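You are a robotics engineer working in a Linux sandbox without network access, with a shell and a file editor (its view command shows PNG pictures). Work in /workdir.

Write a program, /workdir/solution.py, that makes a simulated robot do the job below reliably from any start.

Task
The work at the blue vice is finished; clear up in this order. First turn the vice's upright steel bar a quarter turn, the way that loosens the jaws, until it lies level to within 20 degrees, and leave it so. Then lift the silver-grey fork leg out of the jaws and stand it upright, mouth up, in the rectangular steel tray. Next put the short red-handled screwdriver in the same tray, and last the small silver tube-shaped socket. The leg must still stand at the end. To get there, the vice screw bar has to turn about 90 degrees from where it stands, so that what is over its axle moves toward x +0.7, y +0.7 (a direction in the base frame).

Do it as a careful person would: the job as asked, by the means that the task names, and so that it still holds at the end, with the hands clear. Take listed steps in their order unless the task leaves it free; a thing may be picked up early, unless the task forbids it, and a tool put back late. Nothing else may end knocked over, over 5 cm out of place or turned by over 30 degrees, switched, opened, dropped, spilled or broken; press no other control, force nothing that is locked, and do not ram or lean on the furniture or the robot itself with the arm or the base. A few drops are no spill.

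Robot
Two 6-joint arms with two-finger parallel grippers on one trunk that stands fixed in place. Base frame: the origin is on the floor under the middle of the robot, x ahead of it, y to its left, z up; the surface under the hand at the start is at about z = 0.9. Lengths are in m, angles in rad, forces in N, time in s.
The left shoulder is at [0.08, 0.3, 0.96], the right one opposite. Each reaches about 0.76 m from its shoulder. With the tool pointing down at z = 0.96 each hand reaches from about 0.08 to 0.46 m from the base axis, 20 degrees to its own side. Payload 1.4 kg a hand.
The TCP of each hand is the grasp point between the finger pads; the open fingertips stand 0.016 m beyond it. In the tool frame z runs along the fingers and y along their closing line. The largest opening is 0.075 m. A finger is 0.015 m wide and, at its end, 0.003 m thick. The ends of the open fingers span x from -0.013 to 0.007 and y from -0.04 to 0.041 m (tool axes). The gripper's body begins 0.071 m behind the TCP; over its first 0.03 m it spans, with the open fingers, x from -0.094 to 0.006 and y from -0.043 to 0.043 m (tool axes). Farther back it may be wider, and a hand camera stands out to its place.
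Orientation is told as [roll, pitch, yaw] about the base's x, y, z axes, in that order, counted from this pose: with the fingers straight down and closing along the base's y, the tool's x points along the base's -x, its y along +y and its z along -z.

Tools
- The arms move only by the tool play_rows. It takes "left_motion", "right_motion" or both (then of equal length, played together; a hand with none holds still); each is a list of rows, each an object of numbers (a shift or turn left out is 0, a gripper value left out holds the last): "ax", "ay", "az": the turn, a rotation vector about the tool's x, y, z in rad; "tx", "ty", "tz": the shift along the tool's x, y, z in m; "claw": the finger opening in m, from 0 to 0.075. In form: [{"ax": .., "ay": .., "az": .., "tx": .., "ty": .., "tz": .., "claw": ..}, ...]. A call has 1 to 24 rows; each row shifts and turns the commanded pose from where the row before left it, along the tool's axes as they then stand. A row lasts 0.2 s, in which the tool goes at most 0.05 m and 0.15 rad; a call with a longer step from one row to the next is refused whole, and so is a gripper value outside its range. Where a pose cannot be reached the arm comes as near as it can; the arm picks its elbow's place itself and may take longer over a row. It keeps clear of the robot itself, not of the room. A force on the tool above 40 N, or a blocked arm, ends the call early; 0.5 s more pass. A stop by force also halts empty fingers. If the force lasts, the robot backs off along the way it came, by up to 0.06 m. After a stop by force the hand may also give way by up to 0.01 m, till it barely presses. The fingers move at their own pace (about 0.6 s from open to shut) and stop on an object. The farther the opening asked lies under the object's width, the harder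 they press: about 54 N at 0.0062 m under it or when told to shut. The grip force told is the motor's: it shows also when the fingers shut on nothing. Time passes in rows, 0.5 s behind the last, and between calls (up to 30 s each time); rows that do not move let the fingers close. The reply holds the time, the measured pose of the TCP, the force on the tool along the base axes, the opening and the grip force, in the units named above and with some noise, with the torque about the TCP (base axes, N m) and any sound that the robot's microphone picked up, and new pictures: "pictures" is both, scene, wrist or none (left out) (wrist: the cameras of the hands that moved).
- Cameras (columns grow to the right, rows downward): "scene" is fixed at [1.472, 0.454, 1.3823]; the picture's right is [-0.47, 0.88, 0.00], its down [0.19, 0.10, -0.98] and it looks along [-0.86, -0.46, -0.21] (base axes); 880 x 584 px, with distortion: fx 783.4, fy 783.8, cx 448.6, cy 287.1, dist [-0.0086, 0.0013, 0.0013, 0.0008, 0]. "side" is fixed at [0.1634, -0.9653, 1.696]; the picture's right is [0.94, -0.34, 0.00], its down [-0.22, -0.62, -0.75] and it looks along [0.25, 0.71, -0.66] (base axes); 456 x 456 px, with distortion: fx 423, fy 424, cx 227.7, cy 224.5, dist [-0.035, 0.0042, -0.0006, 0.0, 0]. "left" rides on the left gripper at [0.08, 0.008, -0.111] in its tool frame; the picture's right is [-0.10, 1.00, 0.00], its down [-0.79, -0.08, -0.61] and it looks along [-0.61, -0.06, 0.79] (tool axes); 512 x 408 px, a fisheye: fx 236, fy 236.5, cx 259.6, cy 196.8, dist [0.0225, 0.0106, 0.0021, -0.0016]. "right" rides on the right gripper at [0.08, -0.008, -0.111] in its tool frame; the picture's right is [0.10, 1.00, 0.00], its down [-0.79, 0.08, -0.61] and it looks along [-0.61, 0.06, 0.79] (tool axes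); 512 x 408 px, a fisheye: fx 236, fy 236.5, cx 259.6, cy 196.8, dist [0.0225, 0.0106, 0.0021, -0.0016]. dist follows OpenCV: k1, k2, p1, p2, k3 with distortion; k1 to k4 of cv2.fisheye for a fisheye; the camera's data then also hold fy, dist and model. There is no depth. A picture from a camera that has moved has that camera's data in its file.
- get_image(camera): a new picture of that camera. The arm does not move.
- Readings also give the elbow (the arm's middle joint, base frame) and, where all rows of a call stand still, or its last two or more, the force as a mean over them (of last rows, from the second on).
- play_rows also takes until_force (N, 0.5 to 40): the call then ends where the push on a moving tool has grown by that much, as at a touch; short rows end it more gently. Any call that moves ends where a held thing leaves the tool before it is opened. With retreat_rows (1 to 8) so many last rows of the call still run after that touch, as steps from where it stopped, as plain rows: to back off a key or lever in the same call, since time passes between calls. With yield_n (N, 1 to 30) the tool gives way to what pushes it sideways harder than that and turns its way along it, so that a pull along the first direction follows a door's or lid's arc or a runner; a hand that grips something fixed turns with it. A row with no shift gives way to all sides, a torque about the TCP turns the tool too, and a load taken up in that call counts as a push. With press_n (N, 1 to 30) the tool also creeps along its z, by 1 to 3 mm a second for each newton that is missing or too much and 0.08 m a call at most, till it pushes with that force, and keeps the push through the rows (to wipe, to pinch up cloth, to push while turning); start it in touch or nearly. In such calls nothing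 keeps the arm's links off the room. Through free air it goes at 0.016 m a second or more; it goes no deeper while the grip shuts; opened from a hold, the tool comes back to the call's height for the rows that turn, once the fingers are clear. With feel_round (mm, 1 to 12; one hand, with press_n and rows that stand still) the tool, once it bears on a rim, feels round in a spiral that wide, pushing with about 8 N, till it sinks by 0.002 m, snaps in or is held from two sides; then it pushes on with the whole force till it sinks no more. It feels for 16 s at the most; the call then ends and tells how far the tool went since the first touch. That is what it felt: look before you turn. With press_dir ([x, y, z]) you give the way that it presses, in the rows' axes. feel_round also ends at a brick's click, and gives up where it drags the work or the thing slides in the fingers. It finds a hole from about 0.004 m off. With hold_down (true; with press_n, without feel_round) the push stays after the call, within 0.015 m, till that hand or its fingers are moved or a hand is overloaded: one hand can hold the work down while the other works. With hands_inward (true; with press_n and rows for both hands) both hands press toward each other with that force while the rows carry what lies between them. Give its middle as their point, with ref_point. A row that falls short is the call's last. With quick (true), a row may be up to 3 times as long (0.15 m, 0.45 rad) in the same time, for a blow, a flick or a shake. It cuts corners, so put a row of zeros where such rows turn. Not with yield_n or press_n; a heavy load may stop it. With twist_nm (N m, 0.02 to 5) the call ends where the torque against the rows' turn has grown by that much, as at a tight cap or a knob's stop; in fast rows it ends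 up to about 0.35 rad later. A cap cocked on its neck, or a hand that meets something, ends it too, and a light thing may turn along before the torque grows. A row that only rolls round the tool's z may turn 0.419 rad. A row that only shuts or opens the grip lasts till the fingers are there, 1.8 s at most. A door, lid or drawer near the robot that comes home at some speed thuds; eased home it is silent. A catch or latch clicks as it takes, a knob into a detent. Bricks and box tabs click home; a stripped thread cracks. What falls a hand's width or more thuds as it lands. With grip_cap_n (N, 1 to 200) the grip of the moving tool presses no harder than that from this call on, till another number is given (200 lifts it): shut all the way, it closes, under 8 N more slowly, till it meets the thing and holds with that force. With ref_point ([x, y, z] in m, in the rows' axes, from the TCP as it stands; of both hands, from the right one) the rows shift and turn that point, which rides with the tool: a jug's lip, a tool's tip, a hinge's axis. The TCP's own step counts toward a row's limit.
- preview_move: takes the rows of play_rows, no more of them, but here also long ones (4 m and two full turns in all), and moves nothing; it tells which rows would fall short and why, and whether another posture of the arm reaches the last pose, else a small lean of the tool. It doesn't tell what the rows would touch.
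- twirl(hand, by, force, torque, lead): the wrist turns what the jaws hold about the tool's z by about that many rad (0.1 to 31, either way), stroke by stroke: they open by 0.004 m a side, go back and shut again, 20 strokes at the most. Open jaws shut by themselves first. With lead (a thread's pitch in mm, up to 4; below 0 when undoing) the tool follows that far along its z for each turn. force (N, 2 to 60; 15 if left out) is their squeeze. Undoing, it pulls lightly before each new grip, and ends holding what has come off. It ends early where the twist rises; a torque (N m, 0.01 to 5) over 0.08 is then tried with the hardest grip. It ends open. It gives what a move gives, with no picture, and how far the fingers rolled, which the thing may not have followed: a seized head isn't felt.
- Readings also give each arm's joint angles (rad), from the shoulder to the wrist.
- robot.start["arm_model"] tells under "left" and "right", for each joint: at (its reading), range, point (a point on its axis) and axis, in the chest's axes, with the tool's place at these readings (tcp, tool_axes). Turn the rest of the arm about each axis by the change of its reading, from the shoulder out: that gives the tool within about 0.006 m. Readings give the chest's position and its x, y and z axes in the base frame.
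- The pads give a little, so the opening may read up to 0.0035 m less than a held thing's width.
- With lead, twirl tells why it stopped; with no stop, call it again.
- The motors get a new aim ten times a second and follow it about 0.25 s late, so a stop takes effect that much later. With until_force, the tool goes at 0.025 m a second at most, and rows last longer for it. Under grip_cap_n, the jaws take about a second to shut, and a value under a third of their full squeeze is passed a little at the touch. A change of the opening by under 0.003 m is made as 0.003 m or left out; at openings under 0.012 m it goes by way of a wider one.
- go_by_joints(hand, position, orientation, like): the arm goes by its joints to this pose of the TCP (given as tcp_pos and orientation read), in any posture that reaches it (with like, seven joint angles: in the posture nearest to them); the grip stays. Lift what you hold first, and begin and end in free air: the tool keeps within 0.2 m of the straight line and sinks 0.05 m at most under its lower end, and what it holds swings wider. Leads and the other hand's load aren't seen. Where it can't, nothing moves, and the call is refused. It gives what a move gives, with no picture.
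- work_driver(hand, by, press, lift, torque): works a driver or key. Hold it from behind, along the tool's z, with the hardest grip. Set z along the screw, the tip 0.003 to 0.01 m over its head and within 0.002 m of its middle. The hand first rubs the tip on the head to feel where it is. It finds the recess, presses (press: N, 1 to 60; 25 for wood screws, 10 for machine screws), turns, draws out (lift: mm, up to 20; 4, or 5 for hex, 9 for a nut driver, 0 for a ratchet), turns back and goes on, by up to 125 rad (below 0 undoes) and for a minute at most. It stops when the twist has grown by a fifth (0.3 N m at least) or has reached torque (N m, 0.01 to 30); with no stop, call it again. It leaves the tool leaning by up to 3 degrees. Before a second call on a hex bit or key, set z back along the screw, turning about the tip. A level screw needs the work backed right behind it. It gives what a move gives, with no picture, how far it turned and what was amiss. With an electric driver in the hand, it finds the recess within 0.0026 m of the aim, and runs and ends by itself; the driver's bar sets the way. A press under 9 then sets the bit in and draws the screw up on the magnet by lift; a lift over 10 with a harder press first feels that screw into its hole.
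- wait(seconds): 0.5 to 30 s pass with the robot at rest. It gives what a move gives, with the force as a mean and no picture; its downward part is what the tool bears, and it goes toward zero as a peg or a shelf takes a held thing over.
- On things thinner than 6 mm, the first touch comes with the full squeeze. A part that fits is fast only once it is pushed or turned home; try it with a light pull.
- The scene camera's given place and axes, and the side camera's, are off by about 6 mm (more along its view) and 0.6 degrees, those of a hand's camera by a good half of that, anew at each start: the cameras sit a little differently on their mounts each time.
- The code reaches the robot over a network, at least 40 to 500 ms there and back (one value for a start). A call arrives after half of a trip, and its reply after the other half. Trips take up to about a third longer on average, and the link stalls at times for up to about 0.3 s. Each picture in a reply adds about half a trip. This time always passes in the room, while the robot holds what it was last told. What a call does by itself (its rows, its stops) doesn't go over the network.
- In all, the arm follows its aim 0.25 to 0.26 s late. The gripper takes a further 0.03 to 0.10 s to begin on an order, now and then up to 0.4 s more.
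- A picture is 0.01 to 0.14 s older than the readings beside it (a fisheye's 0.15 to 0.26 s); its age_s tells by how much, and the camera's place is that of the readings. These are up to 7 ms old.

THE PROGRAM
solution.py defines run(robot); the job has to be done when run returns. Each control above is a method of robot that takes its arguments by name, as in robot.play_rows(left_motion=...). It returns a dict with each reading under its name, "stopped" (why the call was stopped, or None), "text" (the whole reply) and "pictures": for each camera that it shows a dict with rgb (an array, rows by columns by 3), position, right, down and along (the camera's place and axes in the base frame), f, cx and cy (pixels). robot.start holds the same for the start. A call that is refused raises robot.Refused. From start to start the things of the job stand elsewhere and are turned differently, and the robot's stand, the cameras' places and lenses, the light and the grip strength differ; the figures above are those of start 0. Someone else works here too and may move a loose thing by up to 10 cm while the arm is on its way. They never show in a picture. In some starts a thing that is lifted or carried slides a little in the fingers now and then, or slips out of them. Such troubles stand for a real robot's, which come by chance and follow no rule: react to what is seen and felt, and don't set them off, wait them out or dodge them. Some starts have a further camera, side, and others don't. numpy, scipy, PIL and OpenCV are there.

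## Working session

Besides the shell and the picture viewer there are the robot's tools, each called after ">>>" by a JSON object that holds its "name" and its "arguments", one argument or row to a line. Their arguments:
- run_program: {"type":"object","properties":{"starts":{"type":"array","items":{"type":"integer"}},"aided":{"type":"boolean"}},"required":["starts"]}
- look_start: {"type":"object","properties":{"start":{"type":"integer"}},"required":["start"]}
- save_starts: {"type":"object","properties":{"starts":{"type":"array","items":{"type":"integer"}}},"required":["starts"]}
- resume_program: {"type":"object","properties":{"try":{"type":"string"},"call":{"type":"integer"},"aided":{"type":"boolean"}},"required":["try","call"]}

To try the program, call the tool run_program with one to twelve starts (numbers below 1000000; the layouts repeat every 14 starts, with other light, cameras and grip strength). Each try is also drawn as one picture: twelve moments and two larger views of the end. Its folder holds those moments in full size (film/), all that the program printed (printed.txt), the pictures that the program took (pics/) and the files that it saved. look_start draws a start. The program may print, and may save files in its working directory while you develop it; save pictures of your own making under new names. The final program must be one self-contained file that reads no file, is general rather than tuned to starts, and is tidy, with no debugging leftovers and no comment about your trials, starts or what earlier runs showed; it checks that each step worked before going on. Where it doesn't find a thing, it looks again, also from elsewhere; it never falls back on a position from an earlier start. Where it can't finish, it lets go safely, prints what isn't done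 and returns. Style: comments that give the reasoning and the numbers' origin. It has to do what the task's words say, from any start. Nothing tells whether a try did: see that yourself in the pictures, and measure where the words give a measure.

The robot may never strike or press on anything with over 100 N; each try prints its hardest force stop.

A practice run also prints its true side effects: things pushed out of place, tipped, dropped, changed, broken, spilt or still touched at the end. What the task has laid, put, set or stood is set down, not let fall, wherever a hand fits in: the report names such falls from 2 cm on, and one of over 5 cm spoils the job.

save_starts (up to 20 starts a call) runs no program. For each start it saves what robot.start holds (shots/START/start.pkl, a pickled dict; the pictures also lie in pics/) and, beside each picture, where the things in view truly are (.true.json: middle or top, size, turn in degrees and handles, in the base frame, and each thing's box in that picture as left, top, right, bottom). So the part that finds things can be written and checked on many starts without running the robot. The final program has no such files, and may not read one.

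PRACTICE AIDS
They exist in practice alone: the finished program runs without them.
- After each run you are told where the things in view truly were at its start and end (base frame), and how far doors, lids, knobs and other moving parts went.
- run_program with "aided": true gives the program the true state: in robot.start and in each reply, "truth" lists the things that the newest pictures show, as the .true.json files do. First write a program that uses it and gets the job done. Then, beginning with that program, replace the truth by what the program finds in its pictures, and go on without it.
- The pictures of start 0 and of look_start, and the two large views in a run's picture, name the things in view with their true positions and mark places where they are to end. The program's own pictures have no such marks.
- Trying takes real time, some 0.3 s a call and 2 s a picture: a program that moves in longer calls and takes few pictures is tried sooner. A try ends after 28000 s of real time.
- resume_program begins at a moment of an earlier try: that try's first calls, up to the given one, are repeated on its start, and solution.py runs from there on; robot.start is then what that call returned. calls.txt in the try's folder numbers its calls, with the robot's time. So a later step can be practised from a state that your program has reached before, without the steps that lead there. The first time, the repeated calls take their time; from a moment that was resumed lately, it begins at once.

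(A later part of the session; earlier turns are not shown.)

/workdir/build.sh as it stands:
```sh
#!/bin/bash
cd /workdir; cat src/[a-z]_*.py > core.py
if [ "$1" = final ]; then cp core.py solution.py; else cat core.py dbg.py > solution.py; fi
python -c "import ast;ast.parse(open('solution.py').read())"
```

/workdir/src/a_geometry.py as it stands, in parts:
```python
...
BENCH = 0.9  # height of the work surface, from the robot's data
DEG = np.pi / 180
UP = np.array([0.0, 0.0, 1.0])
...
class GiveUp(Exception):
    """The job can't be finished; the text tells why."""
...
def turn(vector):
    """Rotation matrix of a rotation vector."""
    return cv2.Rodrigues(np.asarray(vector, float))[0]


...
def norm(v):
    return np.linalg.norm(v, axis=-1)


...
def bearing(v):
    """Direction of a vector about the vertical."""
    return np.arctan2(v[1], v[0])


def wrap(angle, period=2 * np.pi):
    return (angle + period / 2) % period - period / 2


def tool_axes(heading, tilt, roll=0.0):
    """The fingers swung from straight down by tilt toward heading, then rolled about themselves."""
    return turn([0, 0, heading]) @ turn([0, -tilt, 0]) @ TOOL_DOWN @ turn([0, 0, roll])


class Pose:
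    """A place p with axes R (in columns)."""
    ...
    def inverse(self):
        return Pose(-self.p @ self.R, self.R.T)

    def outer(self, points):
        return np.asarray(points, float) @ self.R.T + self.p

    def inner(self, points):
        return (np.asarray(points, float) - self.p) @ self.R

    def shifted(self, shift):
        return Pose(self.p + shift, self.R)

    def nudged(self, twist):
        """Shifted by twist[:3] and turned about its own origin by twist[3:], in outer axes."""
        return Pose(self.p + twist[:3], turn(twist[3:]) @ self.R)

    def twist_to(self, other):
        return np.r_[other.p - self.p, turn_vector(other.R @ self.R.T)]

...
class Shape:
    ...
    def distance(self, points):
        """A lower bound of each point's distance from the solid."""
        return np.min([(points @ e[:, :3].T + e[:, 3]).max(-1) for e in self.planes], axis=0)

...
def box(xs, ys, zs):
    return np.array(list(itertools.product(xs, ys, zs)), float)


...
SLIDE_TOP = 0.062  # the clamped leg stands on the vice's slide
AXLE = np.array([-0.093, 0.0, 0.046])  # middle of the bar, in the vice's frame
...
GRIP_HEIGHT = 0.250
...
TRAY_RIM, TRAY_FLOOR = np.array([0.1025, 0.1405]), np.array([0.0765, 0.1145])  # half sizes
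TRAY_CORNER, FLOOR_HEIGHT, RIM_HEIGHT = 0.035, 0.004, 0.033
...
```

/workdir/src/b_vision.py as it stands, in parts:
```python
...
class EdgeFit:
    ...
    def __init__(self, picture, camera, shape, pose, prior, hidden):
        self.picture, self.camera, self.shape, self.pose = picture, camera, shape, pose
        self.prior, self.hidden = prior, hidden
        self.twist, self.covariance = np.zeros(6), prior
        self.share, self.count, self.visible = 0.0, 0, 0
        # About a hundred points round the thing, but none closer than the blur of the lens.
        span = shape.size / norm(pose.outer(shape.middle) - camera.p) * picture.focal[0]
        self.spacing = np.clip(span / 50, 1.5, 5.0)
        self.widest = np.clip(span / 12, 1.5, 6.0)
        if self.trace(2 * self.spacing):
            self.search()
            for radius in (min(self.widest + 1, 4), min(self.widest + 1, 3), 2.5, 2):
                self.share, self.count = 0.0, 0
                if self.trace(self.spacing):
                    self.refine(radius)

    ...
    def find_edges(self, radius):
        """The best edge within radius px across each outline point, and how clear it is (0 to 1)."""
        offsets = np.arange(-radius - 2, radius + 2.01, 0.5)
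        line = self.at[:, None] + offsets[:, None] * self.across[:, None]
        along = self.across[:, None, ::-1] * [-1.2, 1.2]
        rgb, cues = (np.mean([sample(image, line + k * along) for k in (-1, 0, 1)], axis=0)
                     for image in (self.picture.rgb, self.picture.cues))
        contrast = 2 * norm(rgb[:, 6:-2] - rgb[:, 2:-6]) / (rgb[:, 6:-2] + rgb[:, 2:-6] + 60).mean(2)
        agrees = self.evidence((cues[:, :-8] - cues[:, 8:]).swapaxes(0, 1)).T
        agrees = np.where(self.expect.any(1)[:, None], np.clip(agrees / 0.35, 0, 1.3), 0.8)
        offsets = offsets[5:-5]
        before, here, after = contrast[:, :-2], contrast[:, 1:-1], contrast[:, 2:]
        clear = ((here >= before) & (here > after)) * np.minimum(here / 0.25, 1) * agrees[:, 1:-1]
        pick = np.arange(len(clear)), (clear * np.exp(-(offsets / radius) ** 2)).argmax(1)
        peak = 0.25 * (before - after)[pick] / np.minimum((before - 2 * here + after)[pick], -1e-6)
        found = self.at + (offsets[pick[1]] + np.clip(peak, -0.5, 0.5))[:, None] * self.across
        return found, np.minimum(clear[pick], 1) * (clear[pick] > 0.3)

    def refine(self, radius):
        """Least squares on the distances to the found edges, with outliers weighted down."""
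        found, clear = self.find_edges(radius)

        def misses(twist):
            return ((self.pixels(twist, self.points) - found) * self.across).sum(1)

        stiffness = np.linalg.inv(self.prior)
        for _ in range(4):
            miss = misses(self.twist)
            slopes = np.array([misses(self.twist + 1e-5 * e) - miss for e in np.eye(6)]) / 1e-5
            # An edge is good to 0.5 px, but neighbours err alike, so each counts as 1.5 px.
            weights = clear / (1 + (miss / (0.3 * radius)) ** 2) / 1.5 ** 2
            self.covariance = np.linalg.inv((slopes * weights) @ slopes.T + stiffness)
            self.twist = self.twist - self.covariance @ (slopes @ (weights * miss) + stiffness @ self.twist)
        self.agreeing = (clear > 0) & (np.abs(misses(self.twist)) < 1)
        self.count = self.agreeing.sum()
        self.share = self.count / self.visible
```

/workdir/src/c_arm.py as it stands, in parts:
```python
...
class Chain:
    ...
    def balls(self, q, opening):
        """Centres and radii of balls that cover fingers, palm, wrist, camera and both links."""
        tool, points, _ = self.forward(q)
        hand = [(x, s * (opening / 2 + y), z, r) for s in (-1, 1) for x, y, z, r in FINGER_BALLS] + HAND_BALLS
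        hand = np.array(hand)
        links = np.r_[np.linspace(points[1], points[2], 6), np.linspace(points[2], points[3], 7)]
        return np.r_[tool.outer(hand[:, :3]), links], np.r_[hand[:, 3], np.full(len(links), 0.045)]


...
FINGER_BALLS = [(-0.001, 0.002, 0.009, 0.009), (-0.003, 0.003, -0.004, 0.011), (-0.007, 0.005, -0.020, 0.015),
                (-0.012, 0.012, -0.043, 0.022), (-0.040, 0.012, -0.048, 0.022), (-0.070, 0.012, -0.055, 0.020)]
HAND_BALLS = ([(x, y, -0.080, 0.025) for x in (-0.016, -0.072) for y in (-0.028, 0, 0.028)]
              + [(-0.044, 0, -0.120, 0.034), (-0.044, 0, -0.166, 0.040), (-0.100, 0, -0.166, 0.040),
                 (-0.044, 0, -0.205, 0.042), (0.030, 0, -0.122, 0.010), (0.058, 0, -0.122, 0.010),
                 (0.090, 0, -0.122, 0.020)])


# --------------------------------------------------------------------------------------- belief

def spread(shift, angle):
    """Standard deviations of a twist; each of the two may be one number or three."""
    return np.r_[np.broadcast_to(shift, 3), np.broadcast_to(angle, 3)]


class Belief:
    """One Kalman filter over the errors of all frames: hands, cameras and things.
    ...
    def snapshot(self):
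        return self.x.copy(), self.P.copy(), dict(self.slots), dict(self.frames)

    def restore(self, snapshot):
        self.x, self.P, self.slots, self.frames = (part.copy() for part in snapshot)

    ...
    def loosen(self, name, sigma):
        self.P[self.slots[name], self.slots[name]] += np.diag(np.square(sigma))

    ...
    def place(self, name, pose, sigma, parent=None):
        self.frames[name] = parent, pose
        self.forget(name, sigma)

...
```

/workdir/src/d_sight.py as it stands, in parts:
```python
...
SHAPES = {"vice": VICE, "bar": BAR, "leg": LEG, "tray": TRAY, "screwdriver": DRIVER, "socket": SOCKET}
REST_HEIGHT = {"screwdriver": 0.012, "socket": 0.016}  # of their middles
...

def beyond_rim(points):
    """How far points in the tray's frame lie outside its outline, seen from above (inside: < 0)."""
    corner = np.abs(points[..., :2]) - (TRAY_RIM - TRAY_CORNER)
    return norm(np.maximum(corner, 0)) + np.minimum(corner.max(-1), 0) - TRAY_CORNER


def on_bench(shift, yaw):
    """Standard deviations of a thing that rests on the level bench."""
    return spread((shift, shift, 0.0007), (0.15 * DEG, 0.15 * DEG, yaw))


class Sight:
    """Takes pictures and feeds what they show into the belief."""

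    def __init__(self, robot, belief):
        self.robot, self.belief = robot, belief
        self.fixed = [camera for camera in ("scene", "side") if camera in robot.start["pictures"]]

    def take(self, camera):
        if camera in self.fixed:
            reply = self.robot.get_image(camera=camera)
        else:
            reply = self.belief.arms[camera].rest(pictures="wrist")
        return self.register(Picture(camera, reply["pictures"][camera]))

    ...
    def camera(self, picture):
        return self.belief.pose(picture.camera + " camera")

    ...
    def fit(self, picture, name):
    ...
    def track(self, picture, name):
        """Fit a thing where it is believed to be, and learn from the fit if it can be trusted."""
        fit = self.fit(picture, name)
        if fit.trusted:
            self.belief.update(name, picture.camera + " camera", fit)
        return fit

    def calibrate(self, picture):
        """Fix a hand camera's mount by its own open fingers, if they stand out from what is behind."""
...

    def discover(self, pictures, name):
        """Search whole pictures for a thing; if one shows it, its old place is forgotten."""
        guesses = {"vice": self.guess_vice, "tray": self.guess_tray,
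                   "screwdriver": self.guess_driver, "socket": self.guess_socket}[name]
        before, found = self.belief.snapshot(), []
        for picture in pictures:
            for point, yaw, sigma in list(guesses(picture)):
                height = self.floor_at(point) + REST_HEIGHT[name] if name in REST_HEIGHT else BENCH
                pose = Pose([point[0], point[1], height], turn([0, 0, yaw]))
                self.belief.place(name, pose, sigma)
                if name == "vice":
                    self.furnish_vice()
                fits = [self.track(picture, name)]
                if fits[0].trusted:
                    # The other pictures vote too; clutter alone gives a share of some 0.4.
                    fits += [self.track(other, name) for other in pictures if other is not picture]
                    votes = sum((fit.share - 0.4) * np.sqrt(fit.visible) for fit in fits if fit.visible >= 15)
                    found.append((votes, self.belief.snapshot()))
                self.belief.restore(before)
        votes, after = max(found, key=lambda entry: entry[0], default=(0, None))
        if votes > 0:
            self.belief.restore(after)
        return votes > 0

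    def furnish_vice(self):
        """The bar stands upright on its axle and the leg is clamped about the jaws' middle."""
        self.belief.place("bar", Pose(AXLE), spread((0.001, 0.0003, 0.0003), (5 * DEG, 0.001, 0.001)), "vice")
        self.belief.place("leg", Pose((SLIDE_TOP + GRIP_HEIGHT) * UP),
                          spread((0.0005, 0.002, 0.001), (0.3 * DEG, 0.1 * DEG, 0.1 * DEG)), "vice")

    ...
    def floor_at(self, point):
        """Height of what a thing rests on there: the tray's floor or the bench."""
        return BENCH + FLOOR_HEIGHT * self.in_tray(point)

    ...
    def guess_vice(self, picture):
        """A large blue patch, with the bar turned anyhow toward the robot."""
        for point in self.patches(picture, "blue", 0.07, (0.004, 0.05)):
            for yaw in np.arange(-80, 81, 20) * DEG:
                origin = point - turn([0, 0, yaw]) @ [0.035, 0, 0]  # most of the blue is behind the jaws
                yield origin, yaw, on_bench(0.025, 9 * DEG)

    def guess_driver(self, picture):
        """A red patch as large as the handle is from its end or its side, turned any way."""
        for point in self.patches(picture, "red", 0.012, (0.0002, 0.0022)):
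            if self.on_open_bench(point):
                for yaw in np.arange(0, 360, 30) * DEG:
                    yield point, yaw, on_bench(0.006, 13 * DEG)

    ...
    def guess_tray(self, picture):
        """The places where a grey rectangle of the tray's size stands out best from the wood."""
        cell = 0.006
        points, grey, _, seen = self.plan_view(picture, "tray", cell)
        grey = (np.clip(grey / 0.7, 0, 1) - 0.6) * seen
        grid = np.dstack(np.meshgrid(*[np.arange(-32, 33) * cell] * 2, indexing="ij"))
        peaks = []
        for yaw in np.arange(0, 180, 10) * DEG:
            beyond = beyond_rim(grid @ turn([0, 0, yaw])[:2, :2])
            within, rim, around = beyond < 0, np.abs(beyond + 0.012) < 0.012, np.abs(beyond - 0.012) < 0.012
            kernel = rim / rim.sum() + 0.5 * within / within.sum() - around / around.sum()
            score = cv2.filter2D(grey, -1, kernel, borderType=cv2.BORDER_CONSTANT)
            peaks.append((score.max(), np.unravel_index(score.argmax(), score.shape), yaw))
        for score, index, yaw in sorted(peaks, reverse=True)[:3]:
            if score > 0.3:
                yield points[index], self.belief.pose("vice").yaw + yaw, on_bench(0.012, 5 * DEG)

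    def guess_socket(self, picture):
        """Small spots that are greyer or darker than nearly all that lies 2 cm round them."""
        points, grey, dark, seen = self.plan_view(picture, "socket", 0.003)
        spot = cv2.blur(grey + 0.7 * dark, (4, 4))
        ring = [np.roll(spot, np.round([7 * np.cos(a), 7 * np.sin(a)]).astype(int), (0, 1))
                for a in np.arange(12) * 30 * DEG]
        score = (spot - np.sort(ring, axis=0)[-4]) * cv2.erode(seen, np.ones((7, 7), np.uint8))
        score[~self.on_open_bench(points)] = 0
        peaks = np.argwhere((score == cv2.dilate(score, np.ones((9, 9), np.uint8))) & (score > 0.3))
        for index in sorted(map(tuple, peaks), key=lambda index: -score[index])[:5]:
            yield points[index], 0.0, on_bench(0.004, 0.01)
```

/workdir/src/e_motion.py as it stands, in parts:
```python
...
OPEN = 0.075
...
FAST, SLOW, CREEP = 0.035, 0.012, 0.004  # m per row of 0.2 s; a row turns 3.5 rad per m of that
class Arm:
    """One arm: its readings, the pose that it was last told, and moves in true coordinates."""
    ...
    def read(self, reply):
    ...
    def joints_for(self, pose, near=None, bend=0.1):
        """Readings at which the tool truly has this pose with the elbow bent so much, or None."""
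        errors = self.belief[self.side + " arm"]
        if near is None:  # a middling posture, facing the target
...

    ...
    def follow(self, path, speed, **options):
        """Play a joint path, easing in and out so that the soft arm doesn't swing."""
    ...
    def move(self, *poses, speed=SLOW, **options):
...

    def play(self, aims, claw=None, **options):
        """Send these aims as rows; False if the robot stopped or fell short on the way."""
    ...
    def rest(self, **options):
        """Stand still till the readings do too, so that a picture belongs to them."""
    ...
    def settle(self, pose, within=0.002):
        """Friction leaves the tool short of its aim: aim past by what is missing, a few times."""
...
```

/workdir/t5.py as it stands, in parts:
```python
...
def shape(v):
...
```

View /workdir/start0/pics/000_scene.png

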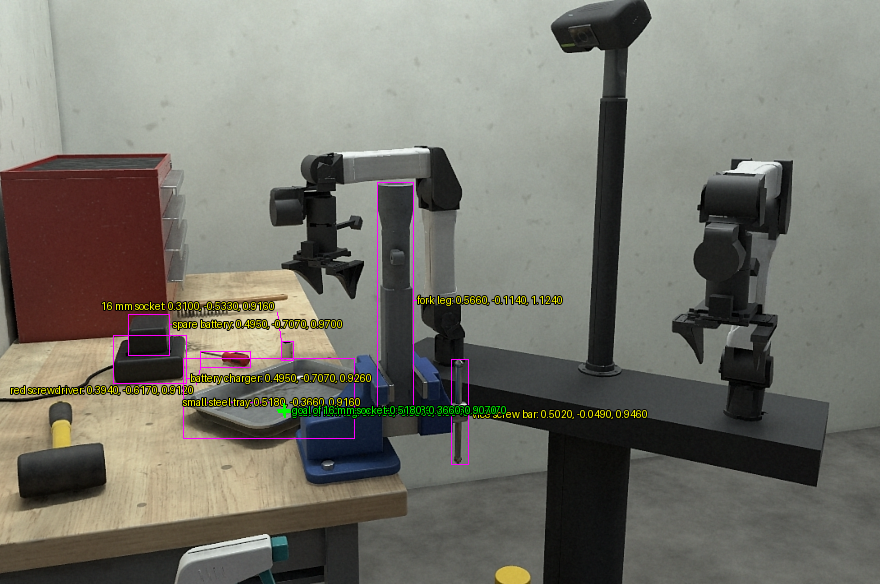

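```bash
cd /workdir && python - <<'EOF'
import re
def sub(path, old, new, n=1):
    s=open(path).read(); assert s.count(old)>=1, (path, old); open(path,'w').write(s.replace(old,new) if n==0 else s.replace(old,new,n))
# vision: tolerance grows at close range
sub('src/b_vision.py','''        span = shape.size / norm(pose.outer(shape.middle) - camera.p) * picture.focal[0]
        self.spacing = np.clip(span / 50, 1.5, 5.0)
        self.widest = np.clip(span / 12, 1.5, 6.0)
''','''        scale = picture.focal[0] / norm(pose.outer(shape.middle) - camera.p)
        self.spacing = np.clip(shape.size * scale / 50, 1.5, 5.0)
        self.widest = np.clip(shape.size * scale / 12, 1.5, 6.0)
        self.tolerance = np.clip(0.001 * scale, 1.0, 2.0)  # px; the models are good to 1 mm
''')
sub('src/b_vision.py','self.refine(radius)','self.refine(max(radius, 1.5 * self.tolerance))')
sub('src/b_vision.py','''            # An edge is good to 0.5 px, but neighbours err alike, so each counts as 1.5 px.
            weights = clear / (1 + (miss / (0.3 * radius)) ** 2) / 1.5 ** 2''','''            # An edge is good to half the tolerance, but neighbours err alike, so it counts as 1.5.
            weights = clear / (1 + (miss / (0.3 * radius)) ** 2) / (1.5 * self.tolerance) ** 2''')
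sub('src/b_vision.py','(np.abs(misses(self.twist)) < 1)','(np.abs(misses(self.twist)) < self.tolerance)')
sub('src/b_vision.py','offsets = np.arange(-radius - 2, radius + 2.01, 0.5)','offsets = np.arange(-round(2 * radius) - 4, round(2 * radius) + 5) / 2')
# hand balls on their own
sub('src/c_arm.py','''        hand = [(x, s * (opening / 2 + y), z, r) for s in (-1, 1) for x, y, z, r in FINGER_BALLS] + HAND_BALLS
        hand = np.array(hand)
''','''        hand = hand_balls(opening)
''')
sub('src/c_arm.py','''                 (0.090, 0, -0.122, 0.020)])
''','''                 (0.090, 0, -0.122, 0.020)])


def hand_balls(opening):
    return np.array([(x, s * (opening / 2 + y), z, r) for s in (-1, 1) for x, y, z, r in FINGER_BALLS] + HAND_BALLS)
''')
# discovery takes general guesses
s=open('src/d_sight.py').read()
a=s.index('    def discover('); b=s.index('    def furnish_vice')
s=s[:a]+'''    def discover(self, pictures, name):
        """Search whole pictures for a thing; if they show it, its old place is forgotten."""
        guesses = {"vice": self.guess_vice, "bar": self.guess_bar, "tray": self.guess_tray,
                   "screwdriver": self.guess_driver, "socket": self.guess_socket}[name]
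        before, found = self.belief.snapshot(), []
        for picture in pictures:
            for guess in list(guesses(picture)):
                self.belief.place(name, *guess)
                if name == "vice":
                    self.furnish_vice()
                fits = [self.track(picture, name)]
                if fits[0].trusted:
                    fits += [self.track(other, name) for other in pictures if other is not picture]
                    found.append((votes(fits), self.belief.snapshot()))
                self.belief.restore(before)
        best, after = max(found, key=lambda entry: entry[0], default=(0, None))
        if best > 0:
            self.belief.restore(after)
        return best > 0

    def resting(self, point, yaw, height):
        """The pose of an origin that lies so high over the bench, or over the tray's floor."""
        return Pose([point[0], point[1], self.floor_at(point) + height], turn([0, 0, yaw]))

'''+s[b:]
s=s.replace('''class Sight:''','''def votes(fits):
    """How strongly the pictures speak for a place (> 0); clutter alone gives a share of some 0.4."""
    return sum((fit.share - 0.4) * np.sqrt(fit.visible) for fit in fits if fit.visible >= 15)


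class Sight:''')
s=s.replace('''                yield origin, yaw, on_bench(0.025, 9 * DEG)
''','''                yield Pose([origin[0], origin[1], BENCH], turn([0, 0, yaw])), on_bench(0.025, 9 * DEG)

    def guess_bar(self, _):
        """The bar at any angle on its axle."""
        for angle in np.arange(0, 180, 15) * DEG:
            yield Pose(AXLE, turn([-angle, 0, 0])), BAR_PLAY, "vice"
''')
s=s.replace('yield point, yaw, on_bench(0.006, 13 * DEG)','yield self.resting(point, yaw, REST_HEIGHT["screwdriver"]), on_bench(0.006, 13 * DEG)')
s=s.replace('''                yield points[index], self.belief.pose("vice").yaw + yaw, on_bench(0.012, 5 * DEG)''','''                axes = turn([0, 0, self.belief.pose("vice").yaw + yaw])
                yield Pose([*points[index][:2], BENCH], axes), on_bench(0.012, 5 * DEG)''')
s=s.replace('yield points[index], 0.0, on_bench(0.004, 0.01)','yield self.resting(points[index], 0.0, REST_HEIGHT["socket"]), on_bench(0.004, 0.01)')
s=s.replace('''Pose(AXLE), spread((0.001, 0.0003, 0.0003), (5 * DEG, 0.001, 0.001)), "vice")''','''Pose(AXLE), BAR_PLAY, "vice")''')
s=s.replace('''

def beyond_rim''','''BAR_PLAY = spread((0.0015, 0.0003, 0.0003), (6 * DEG, 0.001, 0.001))  # it screws out 1.5 mm as it turns


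def beyond_rim''',1)
open('src/d_sight.py','w').write(s)
EOF
cat > src/f_job.py <<'EOF'


# -------------------------------------------------------------------------------------- the job

LEVEL = 90 * DEG
LEG_WIDTH = 0.038


def level_way(heading):
    return np.array([np.cos(heading), np.sin(heading), 0])


def floor_grid(margin):
    """Points of the tray's floor in its frame, some 15 mm apart and this far from its edge."""
    xs, ys = (np.linspace(-half, half, int(2 * half / 0.015) + 2) for half in TRAY_FLOOR - margin)
    return box(xs, ys, [FLOOR_HEIGHT])


class Job:
    def __init__(self, robot):
        self.belief = Belief()
        self.arms = [Arm(robot, side, self.belief) for side in ("left", "right")]
        self.sight = Sight(robot, self.belief)
        self.cameras = self.sight.fixed + [arm.side for arm in self.arms]

    def where(self, name):
        return self.belief.pose(name)

    def other(self, arm):
        return self.arms[arm is self.arms[0]]

    # ---- looking

    def look(self, cameras):
        """Take pictures and refine all that is known; gives them, and the fits by thing."""
        pictures = [self.sight.take(camera) for camera in cameras]
        fits = {name: [] for name in SHAPES}
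        for picture in pictures:
            arm = self.belief.arms.get(picture.camera)
            if arm and arm.opening > OPEN - 0.001:
                self.sight.calibrate(picture)
            for name in SHAPES:
                if name in self.belief.frames:
                    fits[name].append(self.sight.track(picture, name))
        return pictures, fits

    # ---- keeping clear

    def gaps(self, centres, radii, ignore=()):
        """How far each of these balls is from the bench and from all known things."""
        gaps = [np.full(centres.shape[:-1], 1.0)]
        if "vice" in self.belief.frames and "bench" not in ignore:
            local = self.where("vice").inner(centres)
            gaps.append(np.hypot(np.maximum(-local[..., 0], 0), np.maximum(local[..., 2], 0)))
        for name in set(SHAPES) & set(self.belief.frames) - set(ignore):
            local = self.where(name).inner(centres)
            if name == "tray":  # its wall, 22 mm from foot to rim
                gaps.append(np.hypot(np.maximum(np.abs(beyond_rim(local) + 0.011) - 0.011, 0),
                                     np.maximum(local[..., 2] - RIM_HEIGHT, 0)))
            else:
                gaps.append(SHAPES[name].distance(local))
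        return np.min(gaps, axis=0) - radii

    def clearance(self, arm, path, opening, ignore=()):
        """The least gap between the arm and anything known along a joint path."""
        centres, radii = (np.array(part) for part in zip(*(arm.balls(q, opening) for q in path)))
        return self.gaps(centres, radii, ignore).min()

    def drawn_back(self, arm, heading, tilt=35 * DEG):
        """A pose close to the arm's own foot, well above the bench and short of the vice."""
        return Pose(arm.foot * [1, 1, 0] + 0.19 * level_way(heading) + (BENCH + 0.2) * UP, tool_axes(heading, tilt))

    def travel(self, arm, pose, claw=OPEN):
        """Go to a pose by the joints: straight if that is clear, else by way of the arm's foot."""
        goal = arm.joints_for(pose)
        if goal is None:
            raise GiveUp(f"the {arm.side} arm can't reach where it has to go")
        out, back = (arm.joints_for(self.drawn_back(arm, -q[0])) for q in (arm.q, goal))
        routes = []
        for stops in ([], [out], [back], [out, back]):
            stops = [arm.q] + stops + [goal]
            path = np.concatenate([np.linspace(a, b, int(np.abs(b - a).max() / 0.04) + 2)
                                   for a, b in zip(stops, stops[1:])])
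            routes.append((min(self.clearance(arm, path, OPEN), 0.03) - 0.002 * len(stops), path))
        if not arm.follow(max(routes, key=lambda route: route[0])[1], FAST, claw=claw):
            raise GiveUp(f"the {arm.side} arm was stopped on its way")

    def watch(self, arm, point):
        """Draw the arm back with its camera toward a point."""
        self.travel(arm, self.drawn_back(arm, np.clip(bearing(point - arm.foot), -0.9, 0.9)))

    # ---- getting ready

    def get_ready(self):
        for arm in self.arms:
            # The hands may start low in front of the bench: back first, then up.
            heading = bearing(arm.pose.p - arm.foot)
            back = self.drawn_back(arm, heading)
            low = Pose([back.p[0], back.p[1], arm.pose.p[2] + 0.02], arm.pose.R)
            arm.move(low, Pose([back.p[0], back.p[1], max(low.p[2], BENCH + 0.1)], low.R), speed=FAST)
            self.travel(arm, self.drawn_back(arm, 0.0))
        pictures, _ = self.look(self.cameras)
        for name in ("vice", "tray", "screwdriver", "socket"):
            if not self.sight.discover(pictures, name):
                raise GiveUp(f"no {name}")
        for picture in pictures:
            for name in ("leg", "bar"):
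                self.sight.track(picture, name)

    # ---- the bar

    def bar_angle(self):
        """How far the bar has gone from upright with its top toward the vice's left (-30 to 150 degrees)."""
        way = self.where("bar").R[:, 2] @ self.where("vice").R
        return wrap(np.arctan2(way[1], way[2]) - 60 * DEG, np.pi) + 60 * DEG

    def pusher(self, arm, side, angle, gap=0.0):
        """The shut fingers behind the bar's upper end, which leans so far to that side (1: left)."""
        vice = self.where("vice")
        along = np.array([0, side * np.sin(angle), np.cos(angle)])
        ahead = np.array([0, side * np.cos(angle), -np.sin(angle)])
        # From the TCP to the bar's middle: first the fingers' flank pushes, at last their underside.
        touch = 0.012 + 0.007 * abs(np.sin(angle))
        # The jaw's body is 18 mm behind the bar, so the tips reach well over it only once beside that.
        depth = np.interp(angle, (55 * DEG, LEVEL), (-0.001, 0.007))
        point = vice.outer(AXLE + [depth, 0, 0] + 0.068 * along - (touch + gap) * ahead)
        return Pose(point, tool_axes(bearing(vice.outer(AXLE) - arm.foot), 50 * DEG))

    def loosen_vice(self):
        """Push the bar's top to the left: anticlockwise, seen from the front, undoes the screw."""
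        arm = min(self.arms, key=lambda arm: abs(self.where("vice").inner(arm.foot)[1]))
        lag = 7 * DEG  # the soft arm trails by 8 mm under the bar's 4 N
        for _ in range(4):
            # Should it ever be past level, the other end is the upper one and goes to the right.
            side = 1 if self.bar_angle() < LEVEL else -1
            angle = LEVEL - abs(self.bar_angle() - LEVEL)
            if angle > LEVEL - 8 * DEG:
                return
            start = self.pusher(arm, side, angle, 0.018)
            self.travel(arm, start.shifted(-0.05 * start.R[:, 2]))
            self.look([arm.side])
            arm.grip(0)
            arm.move(self.pusher(arm, side, angle, 0.018))
            arm.settle(self.pusher(arm, side, angle, 0.018))
            arm.move(*[self.pusher(arm, side, a) for a in np.linspace(angle, LEVEL + lag, 12)], speed=CREEP)
            arm.rest()
            off = arm.pose.shifted(0.02 * UP)
            arm.move(off, off.shifted(-0.08 * off.R[:, 2]))
            self.watch(arm, self.where("vice").p)
            if not self.sight.discover(self.look(self.cameras)[0], "bar"):
                raise GiveUp("the bar can't be seen")
        raise GiveUp("the bar doesn't come level")

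    # ---- the leg

    def level_grip(self, arm, point):
        """The hand level and pointing away from its arm's foot, the leg's axis 3 mm short of the TCP."""
        heading = bearing(point - arm.foot)
        return Pose(point + 0.003 * level_way(heading), tool_axes(heading, LEVEL))

    def leg_spot(self, arm):
        """Where this arm best stands the leg, in the tray's frame: out of the way of the small things."""
        tray = self.where("tray")
        foot = min((arm.foot for arm in self.arms), key=lambda foot: norm(foot - self.where("screwdriver").p))
        for spot in sorted(floor_grid(0.04), key=lambda spot: -norm(tray.outer(spot) - foot)):
            above = tray.outer(spot) + (GRIP_HEIGHT + 0.05) * UP
            if arm.joints_for(self.level_grip(arm, above), bend=0.5) is not None:
                return spot
        return None

    def upright(self, arm, foot):
        """The hand's pose that holds the leg plumb with its foot at this point."""
        grip = self.level_grip(arm, foot + GRIP_HEIGHT * UP)
        held = arm.pose.inverse() @ self.where("leg")
        lean = np.cross((grip @ held).R[:, 2], UP)
        return Pose(foot + GRIP_HEIGHT * UP, turn(lean) @ grip.R @ held.R) @ held.inverse()

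    def foot(self):
        return self.where("leg").outer(-GRIP_HEIGHT * UP)

    def stand_leg(self):
        arms = [arm for arm in self.arms if self.leg_spot(arm) is not None
                and arm.joints_for(self.level_grip(arm, self.where("leg").p + 0.09 * UP), bend=0.3) is not None]
        arm = min(arms, key=lambda arm: norm(arm.foot - self.where("leg").p))
        self.watch(self.other(arm), self.where("tray").p)

        def grip(back):
            pose = self.level_grip(arm, self.where("leg").p)
            return pose.shifted(-back * pose.R[:, 2])

        self.travel(arm, grip(0.09))
        self.look(self.cameras)
        arm.move(grip(0.04))
        arm.settle(grip(0.04))
        self.look([arm.side])
        arm.move(grip(0), speed=CREEP)
        arm.settle(grip(0), 0.0015)
        self.look([arm.side])
        arm.grip(0)
        foot = self.foot()
        self.belief.place("leg", arm.pose.inverse() @ self.where("leg"), spread(0.0015, 0.8 * DEG), arm.side)
        self.look(self.cameras)
        for h in (0.01, 0.02, 0.03):
            arm.play([arm.aim.shifted(0.005 * UP), arm.aim.shifted(0.01 * UP)])
            self.sight.take("scene")
        arm.trim = arm.reading.twist_to(arm.aim)
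        self.belief.loosen(arm.side + " arm", np.r_[np.array([0, 0.4, 0.5, 1, 0.2, 0.3]) * DEG, 0, 0, 0])
        self.look(self.cameras)
        arm.move(self.upright(arm, foot + 0.08 * UP), speed=CREEP)
        self.look(self.cameras)
        spot = self.leg_spot(arm)
        beside = self.where("vice").outer([0.03, -0.135, SLIDE_TOP + 0.08])
        arm.move(self.upright(arm, beside), self.upright(arm, self.where("tray").outer(spot) + 0.05 * UP))
        self.look(self.cameras)
        arm.trim = arm.reading.twist_to(arm.aim)
        arm.move(self.upright(arm, self.where("tray").outer(spot) + 0.015 * UP), speed=CREEP)
        arm.settle(self.upright(arm, self.where("tray").outer(spot) + 0.015 * UP))
        self.look(self.cameras)
        arm.trim = arm.reading.twist_to(arm.aim)
        arm.move(self.upright(arm, self.where("tray").outer(spot) - 0.004 * UP), speed=CREEP / 2)
        self.look(self.cameras)
        down = arm.reading
        arm.play([arm.aim.nudged(arm.aim.twist_to(down) * k / 6) for k in range(1, 7)])
        arm.trim = np.zeros(6)
        self.look(self.cameras)
        self.belief.place("leg", Pose(self.foot() * [1, 1, 0] + (BENCH + FLOOR_HEIGHT + GRIP_HEIGHT) * UP,
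                                      turn([0, 0, self.where("leg").yaw])), on_bench(0.003, 3 * DEG))
        self.belief.loosen(arm.side + " arm", np.r_[np.array([0, 0.4, 0.5, 1, 0.2, 0.3]) * DEG, 0, 0, 0])
        arm.play([arm.aim] * 3, claw=0.044)
        arm.grip(OPEN)
        self.look(self.cameras)
        arm.move(arm.pose.shifted(-0.09 * arm.pose.R[:, 2]))
        self.watch(arm, self.where("tray").p)
        self.look(self.cameras)


def run(robot):
    job = Job(robot)
    try:
        job.get_ready()
        job.loosen_vice()
        job.stand_leg()
    except (GiveUp, robot.Refused) as why:
        print("Not done:", why)
EOF
./build.sh; echo ok
```

```text
ok
```

>>> {"name": "run_program", "arguments": {
  "starts": [1],
  "aided": true
}}

```text
start 1: the program ran to its end; ended at 179 s after 117 calls; force stops 0; side effects: fork leg tipped; picture: runs/005_start1/film.png
truly, at the start (base frame, m): vice screw bar middle [0.389, 0.27, 0.946], turned to 2250.0 degrees (shut 0.0, open 200.0); fork leg middle [0.481, 0.27, 1.124], turned 0.0 degrees; small steel tray top [0.64, 0.041, 0.904], turned 75.0 degrees; red screwdriver middle [0.674, -0.192, 0.912], turned -13.0 degrees; small steel tray middle [0.64, 0.041, 0.916], turned 75.0 degrees; 16 mm socket middle [0.62, -0.381, 0.916], turned 118.0 degrees; vice jaw middle [0.464, 0.27, 0.97], slid to 0.0375 (shut 0.0, open 0.08); oil bottle cap middle [0.46, 0.68, 0.935], turned -20.0 degrees; fork oil bottle middle [0.46, 0.68, 0.845], turned -20.0 degrees; new oil seal middle [0.17, 0.63, 0.755], turned 0.0 degrees; open grease tub middle [0.58, 0.68, 0.768], turned 0.0 degrees; new oil seal middle [0.12, 0.63, 0.755], turned 0.0 degrees; dust seal middle [0.175, 0.69,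 0.756], turned 0.0 degrees; dust seal middle [0.12, 0.69, 0.756], turned 0.0 degrees; fork cap bolt middle [0.17, 0.745, 0.761], turned 0.0 degrees; left workbench drawer middle [0.695, -0.021, 0.778], slid to 0.0 (shut 0.0, open 0.415)
truly, at the end (base frame, m): vice screw bar middle [0.388, 0.27, 0.946], turned to 2330.2 degrees (shut 0.0, open 200.0); fork leg middle [0.559, 0.124, 0.947], turned 76.0 degrees; small steel tray top [0.64, 0.041, 0.904], turned 75.0 degrees; red screwdriver middle [0.674, -0.192, 0.912], turned -13.0 degrees; small steel tray middle [0.64, 0.041, 0.916], turned 75.0 degrees; 16 mm socket middle [0.62, -0.381, 0.916], turned 118.0 degrees; vice jaw middle [0.463, 0.27, 0.97], slid to 0.0388 (shut 0.0, open 0.08)
truly, parts that move: vice screw bar turns from 0 (shut) to 200 (open) degrees: 2250 at the start, 2250 to 2330.2 on the way, 2330.2 at the end; vice jaw slides from 0 (shut) to 80 (open) mm: 37.5 at the start, 37.5 to 38.8 on the way, 38.8 at the end; left workbench drawer slides from 0 (shut) to 415 (open) mm: 0 at the start, 0 to 0 on the way, 0 at the end; spare battery release key turns from 0 (shut) to 12 (open) degrees: -0 at the start, -0 to -0 on the way, -0 at the end
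```

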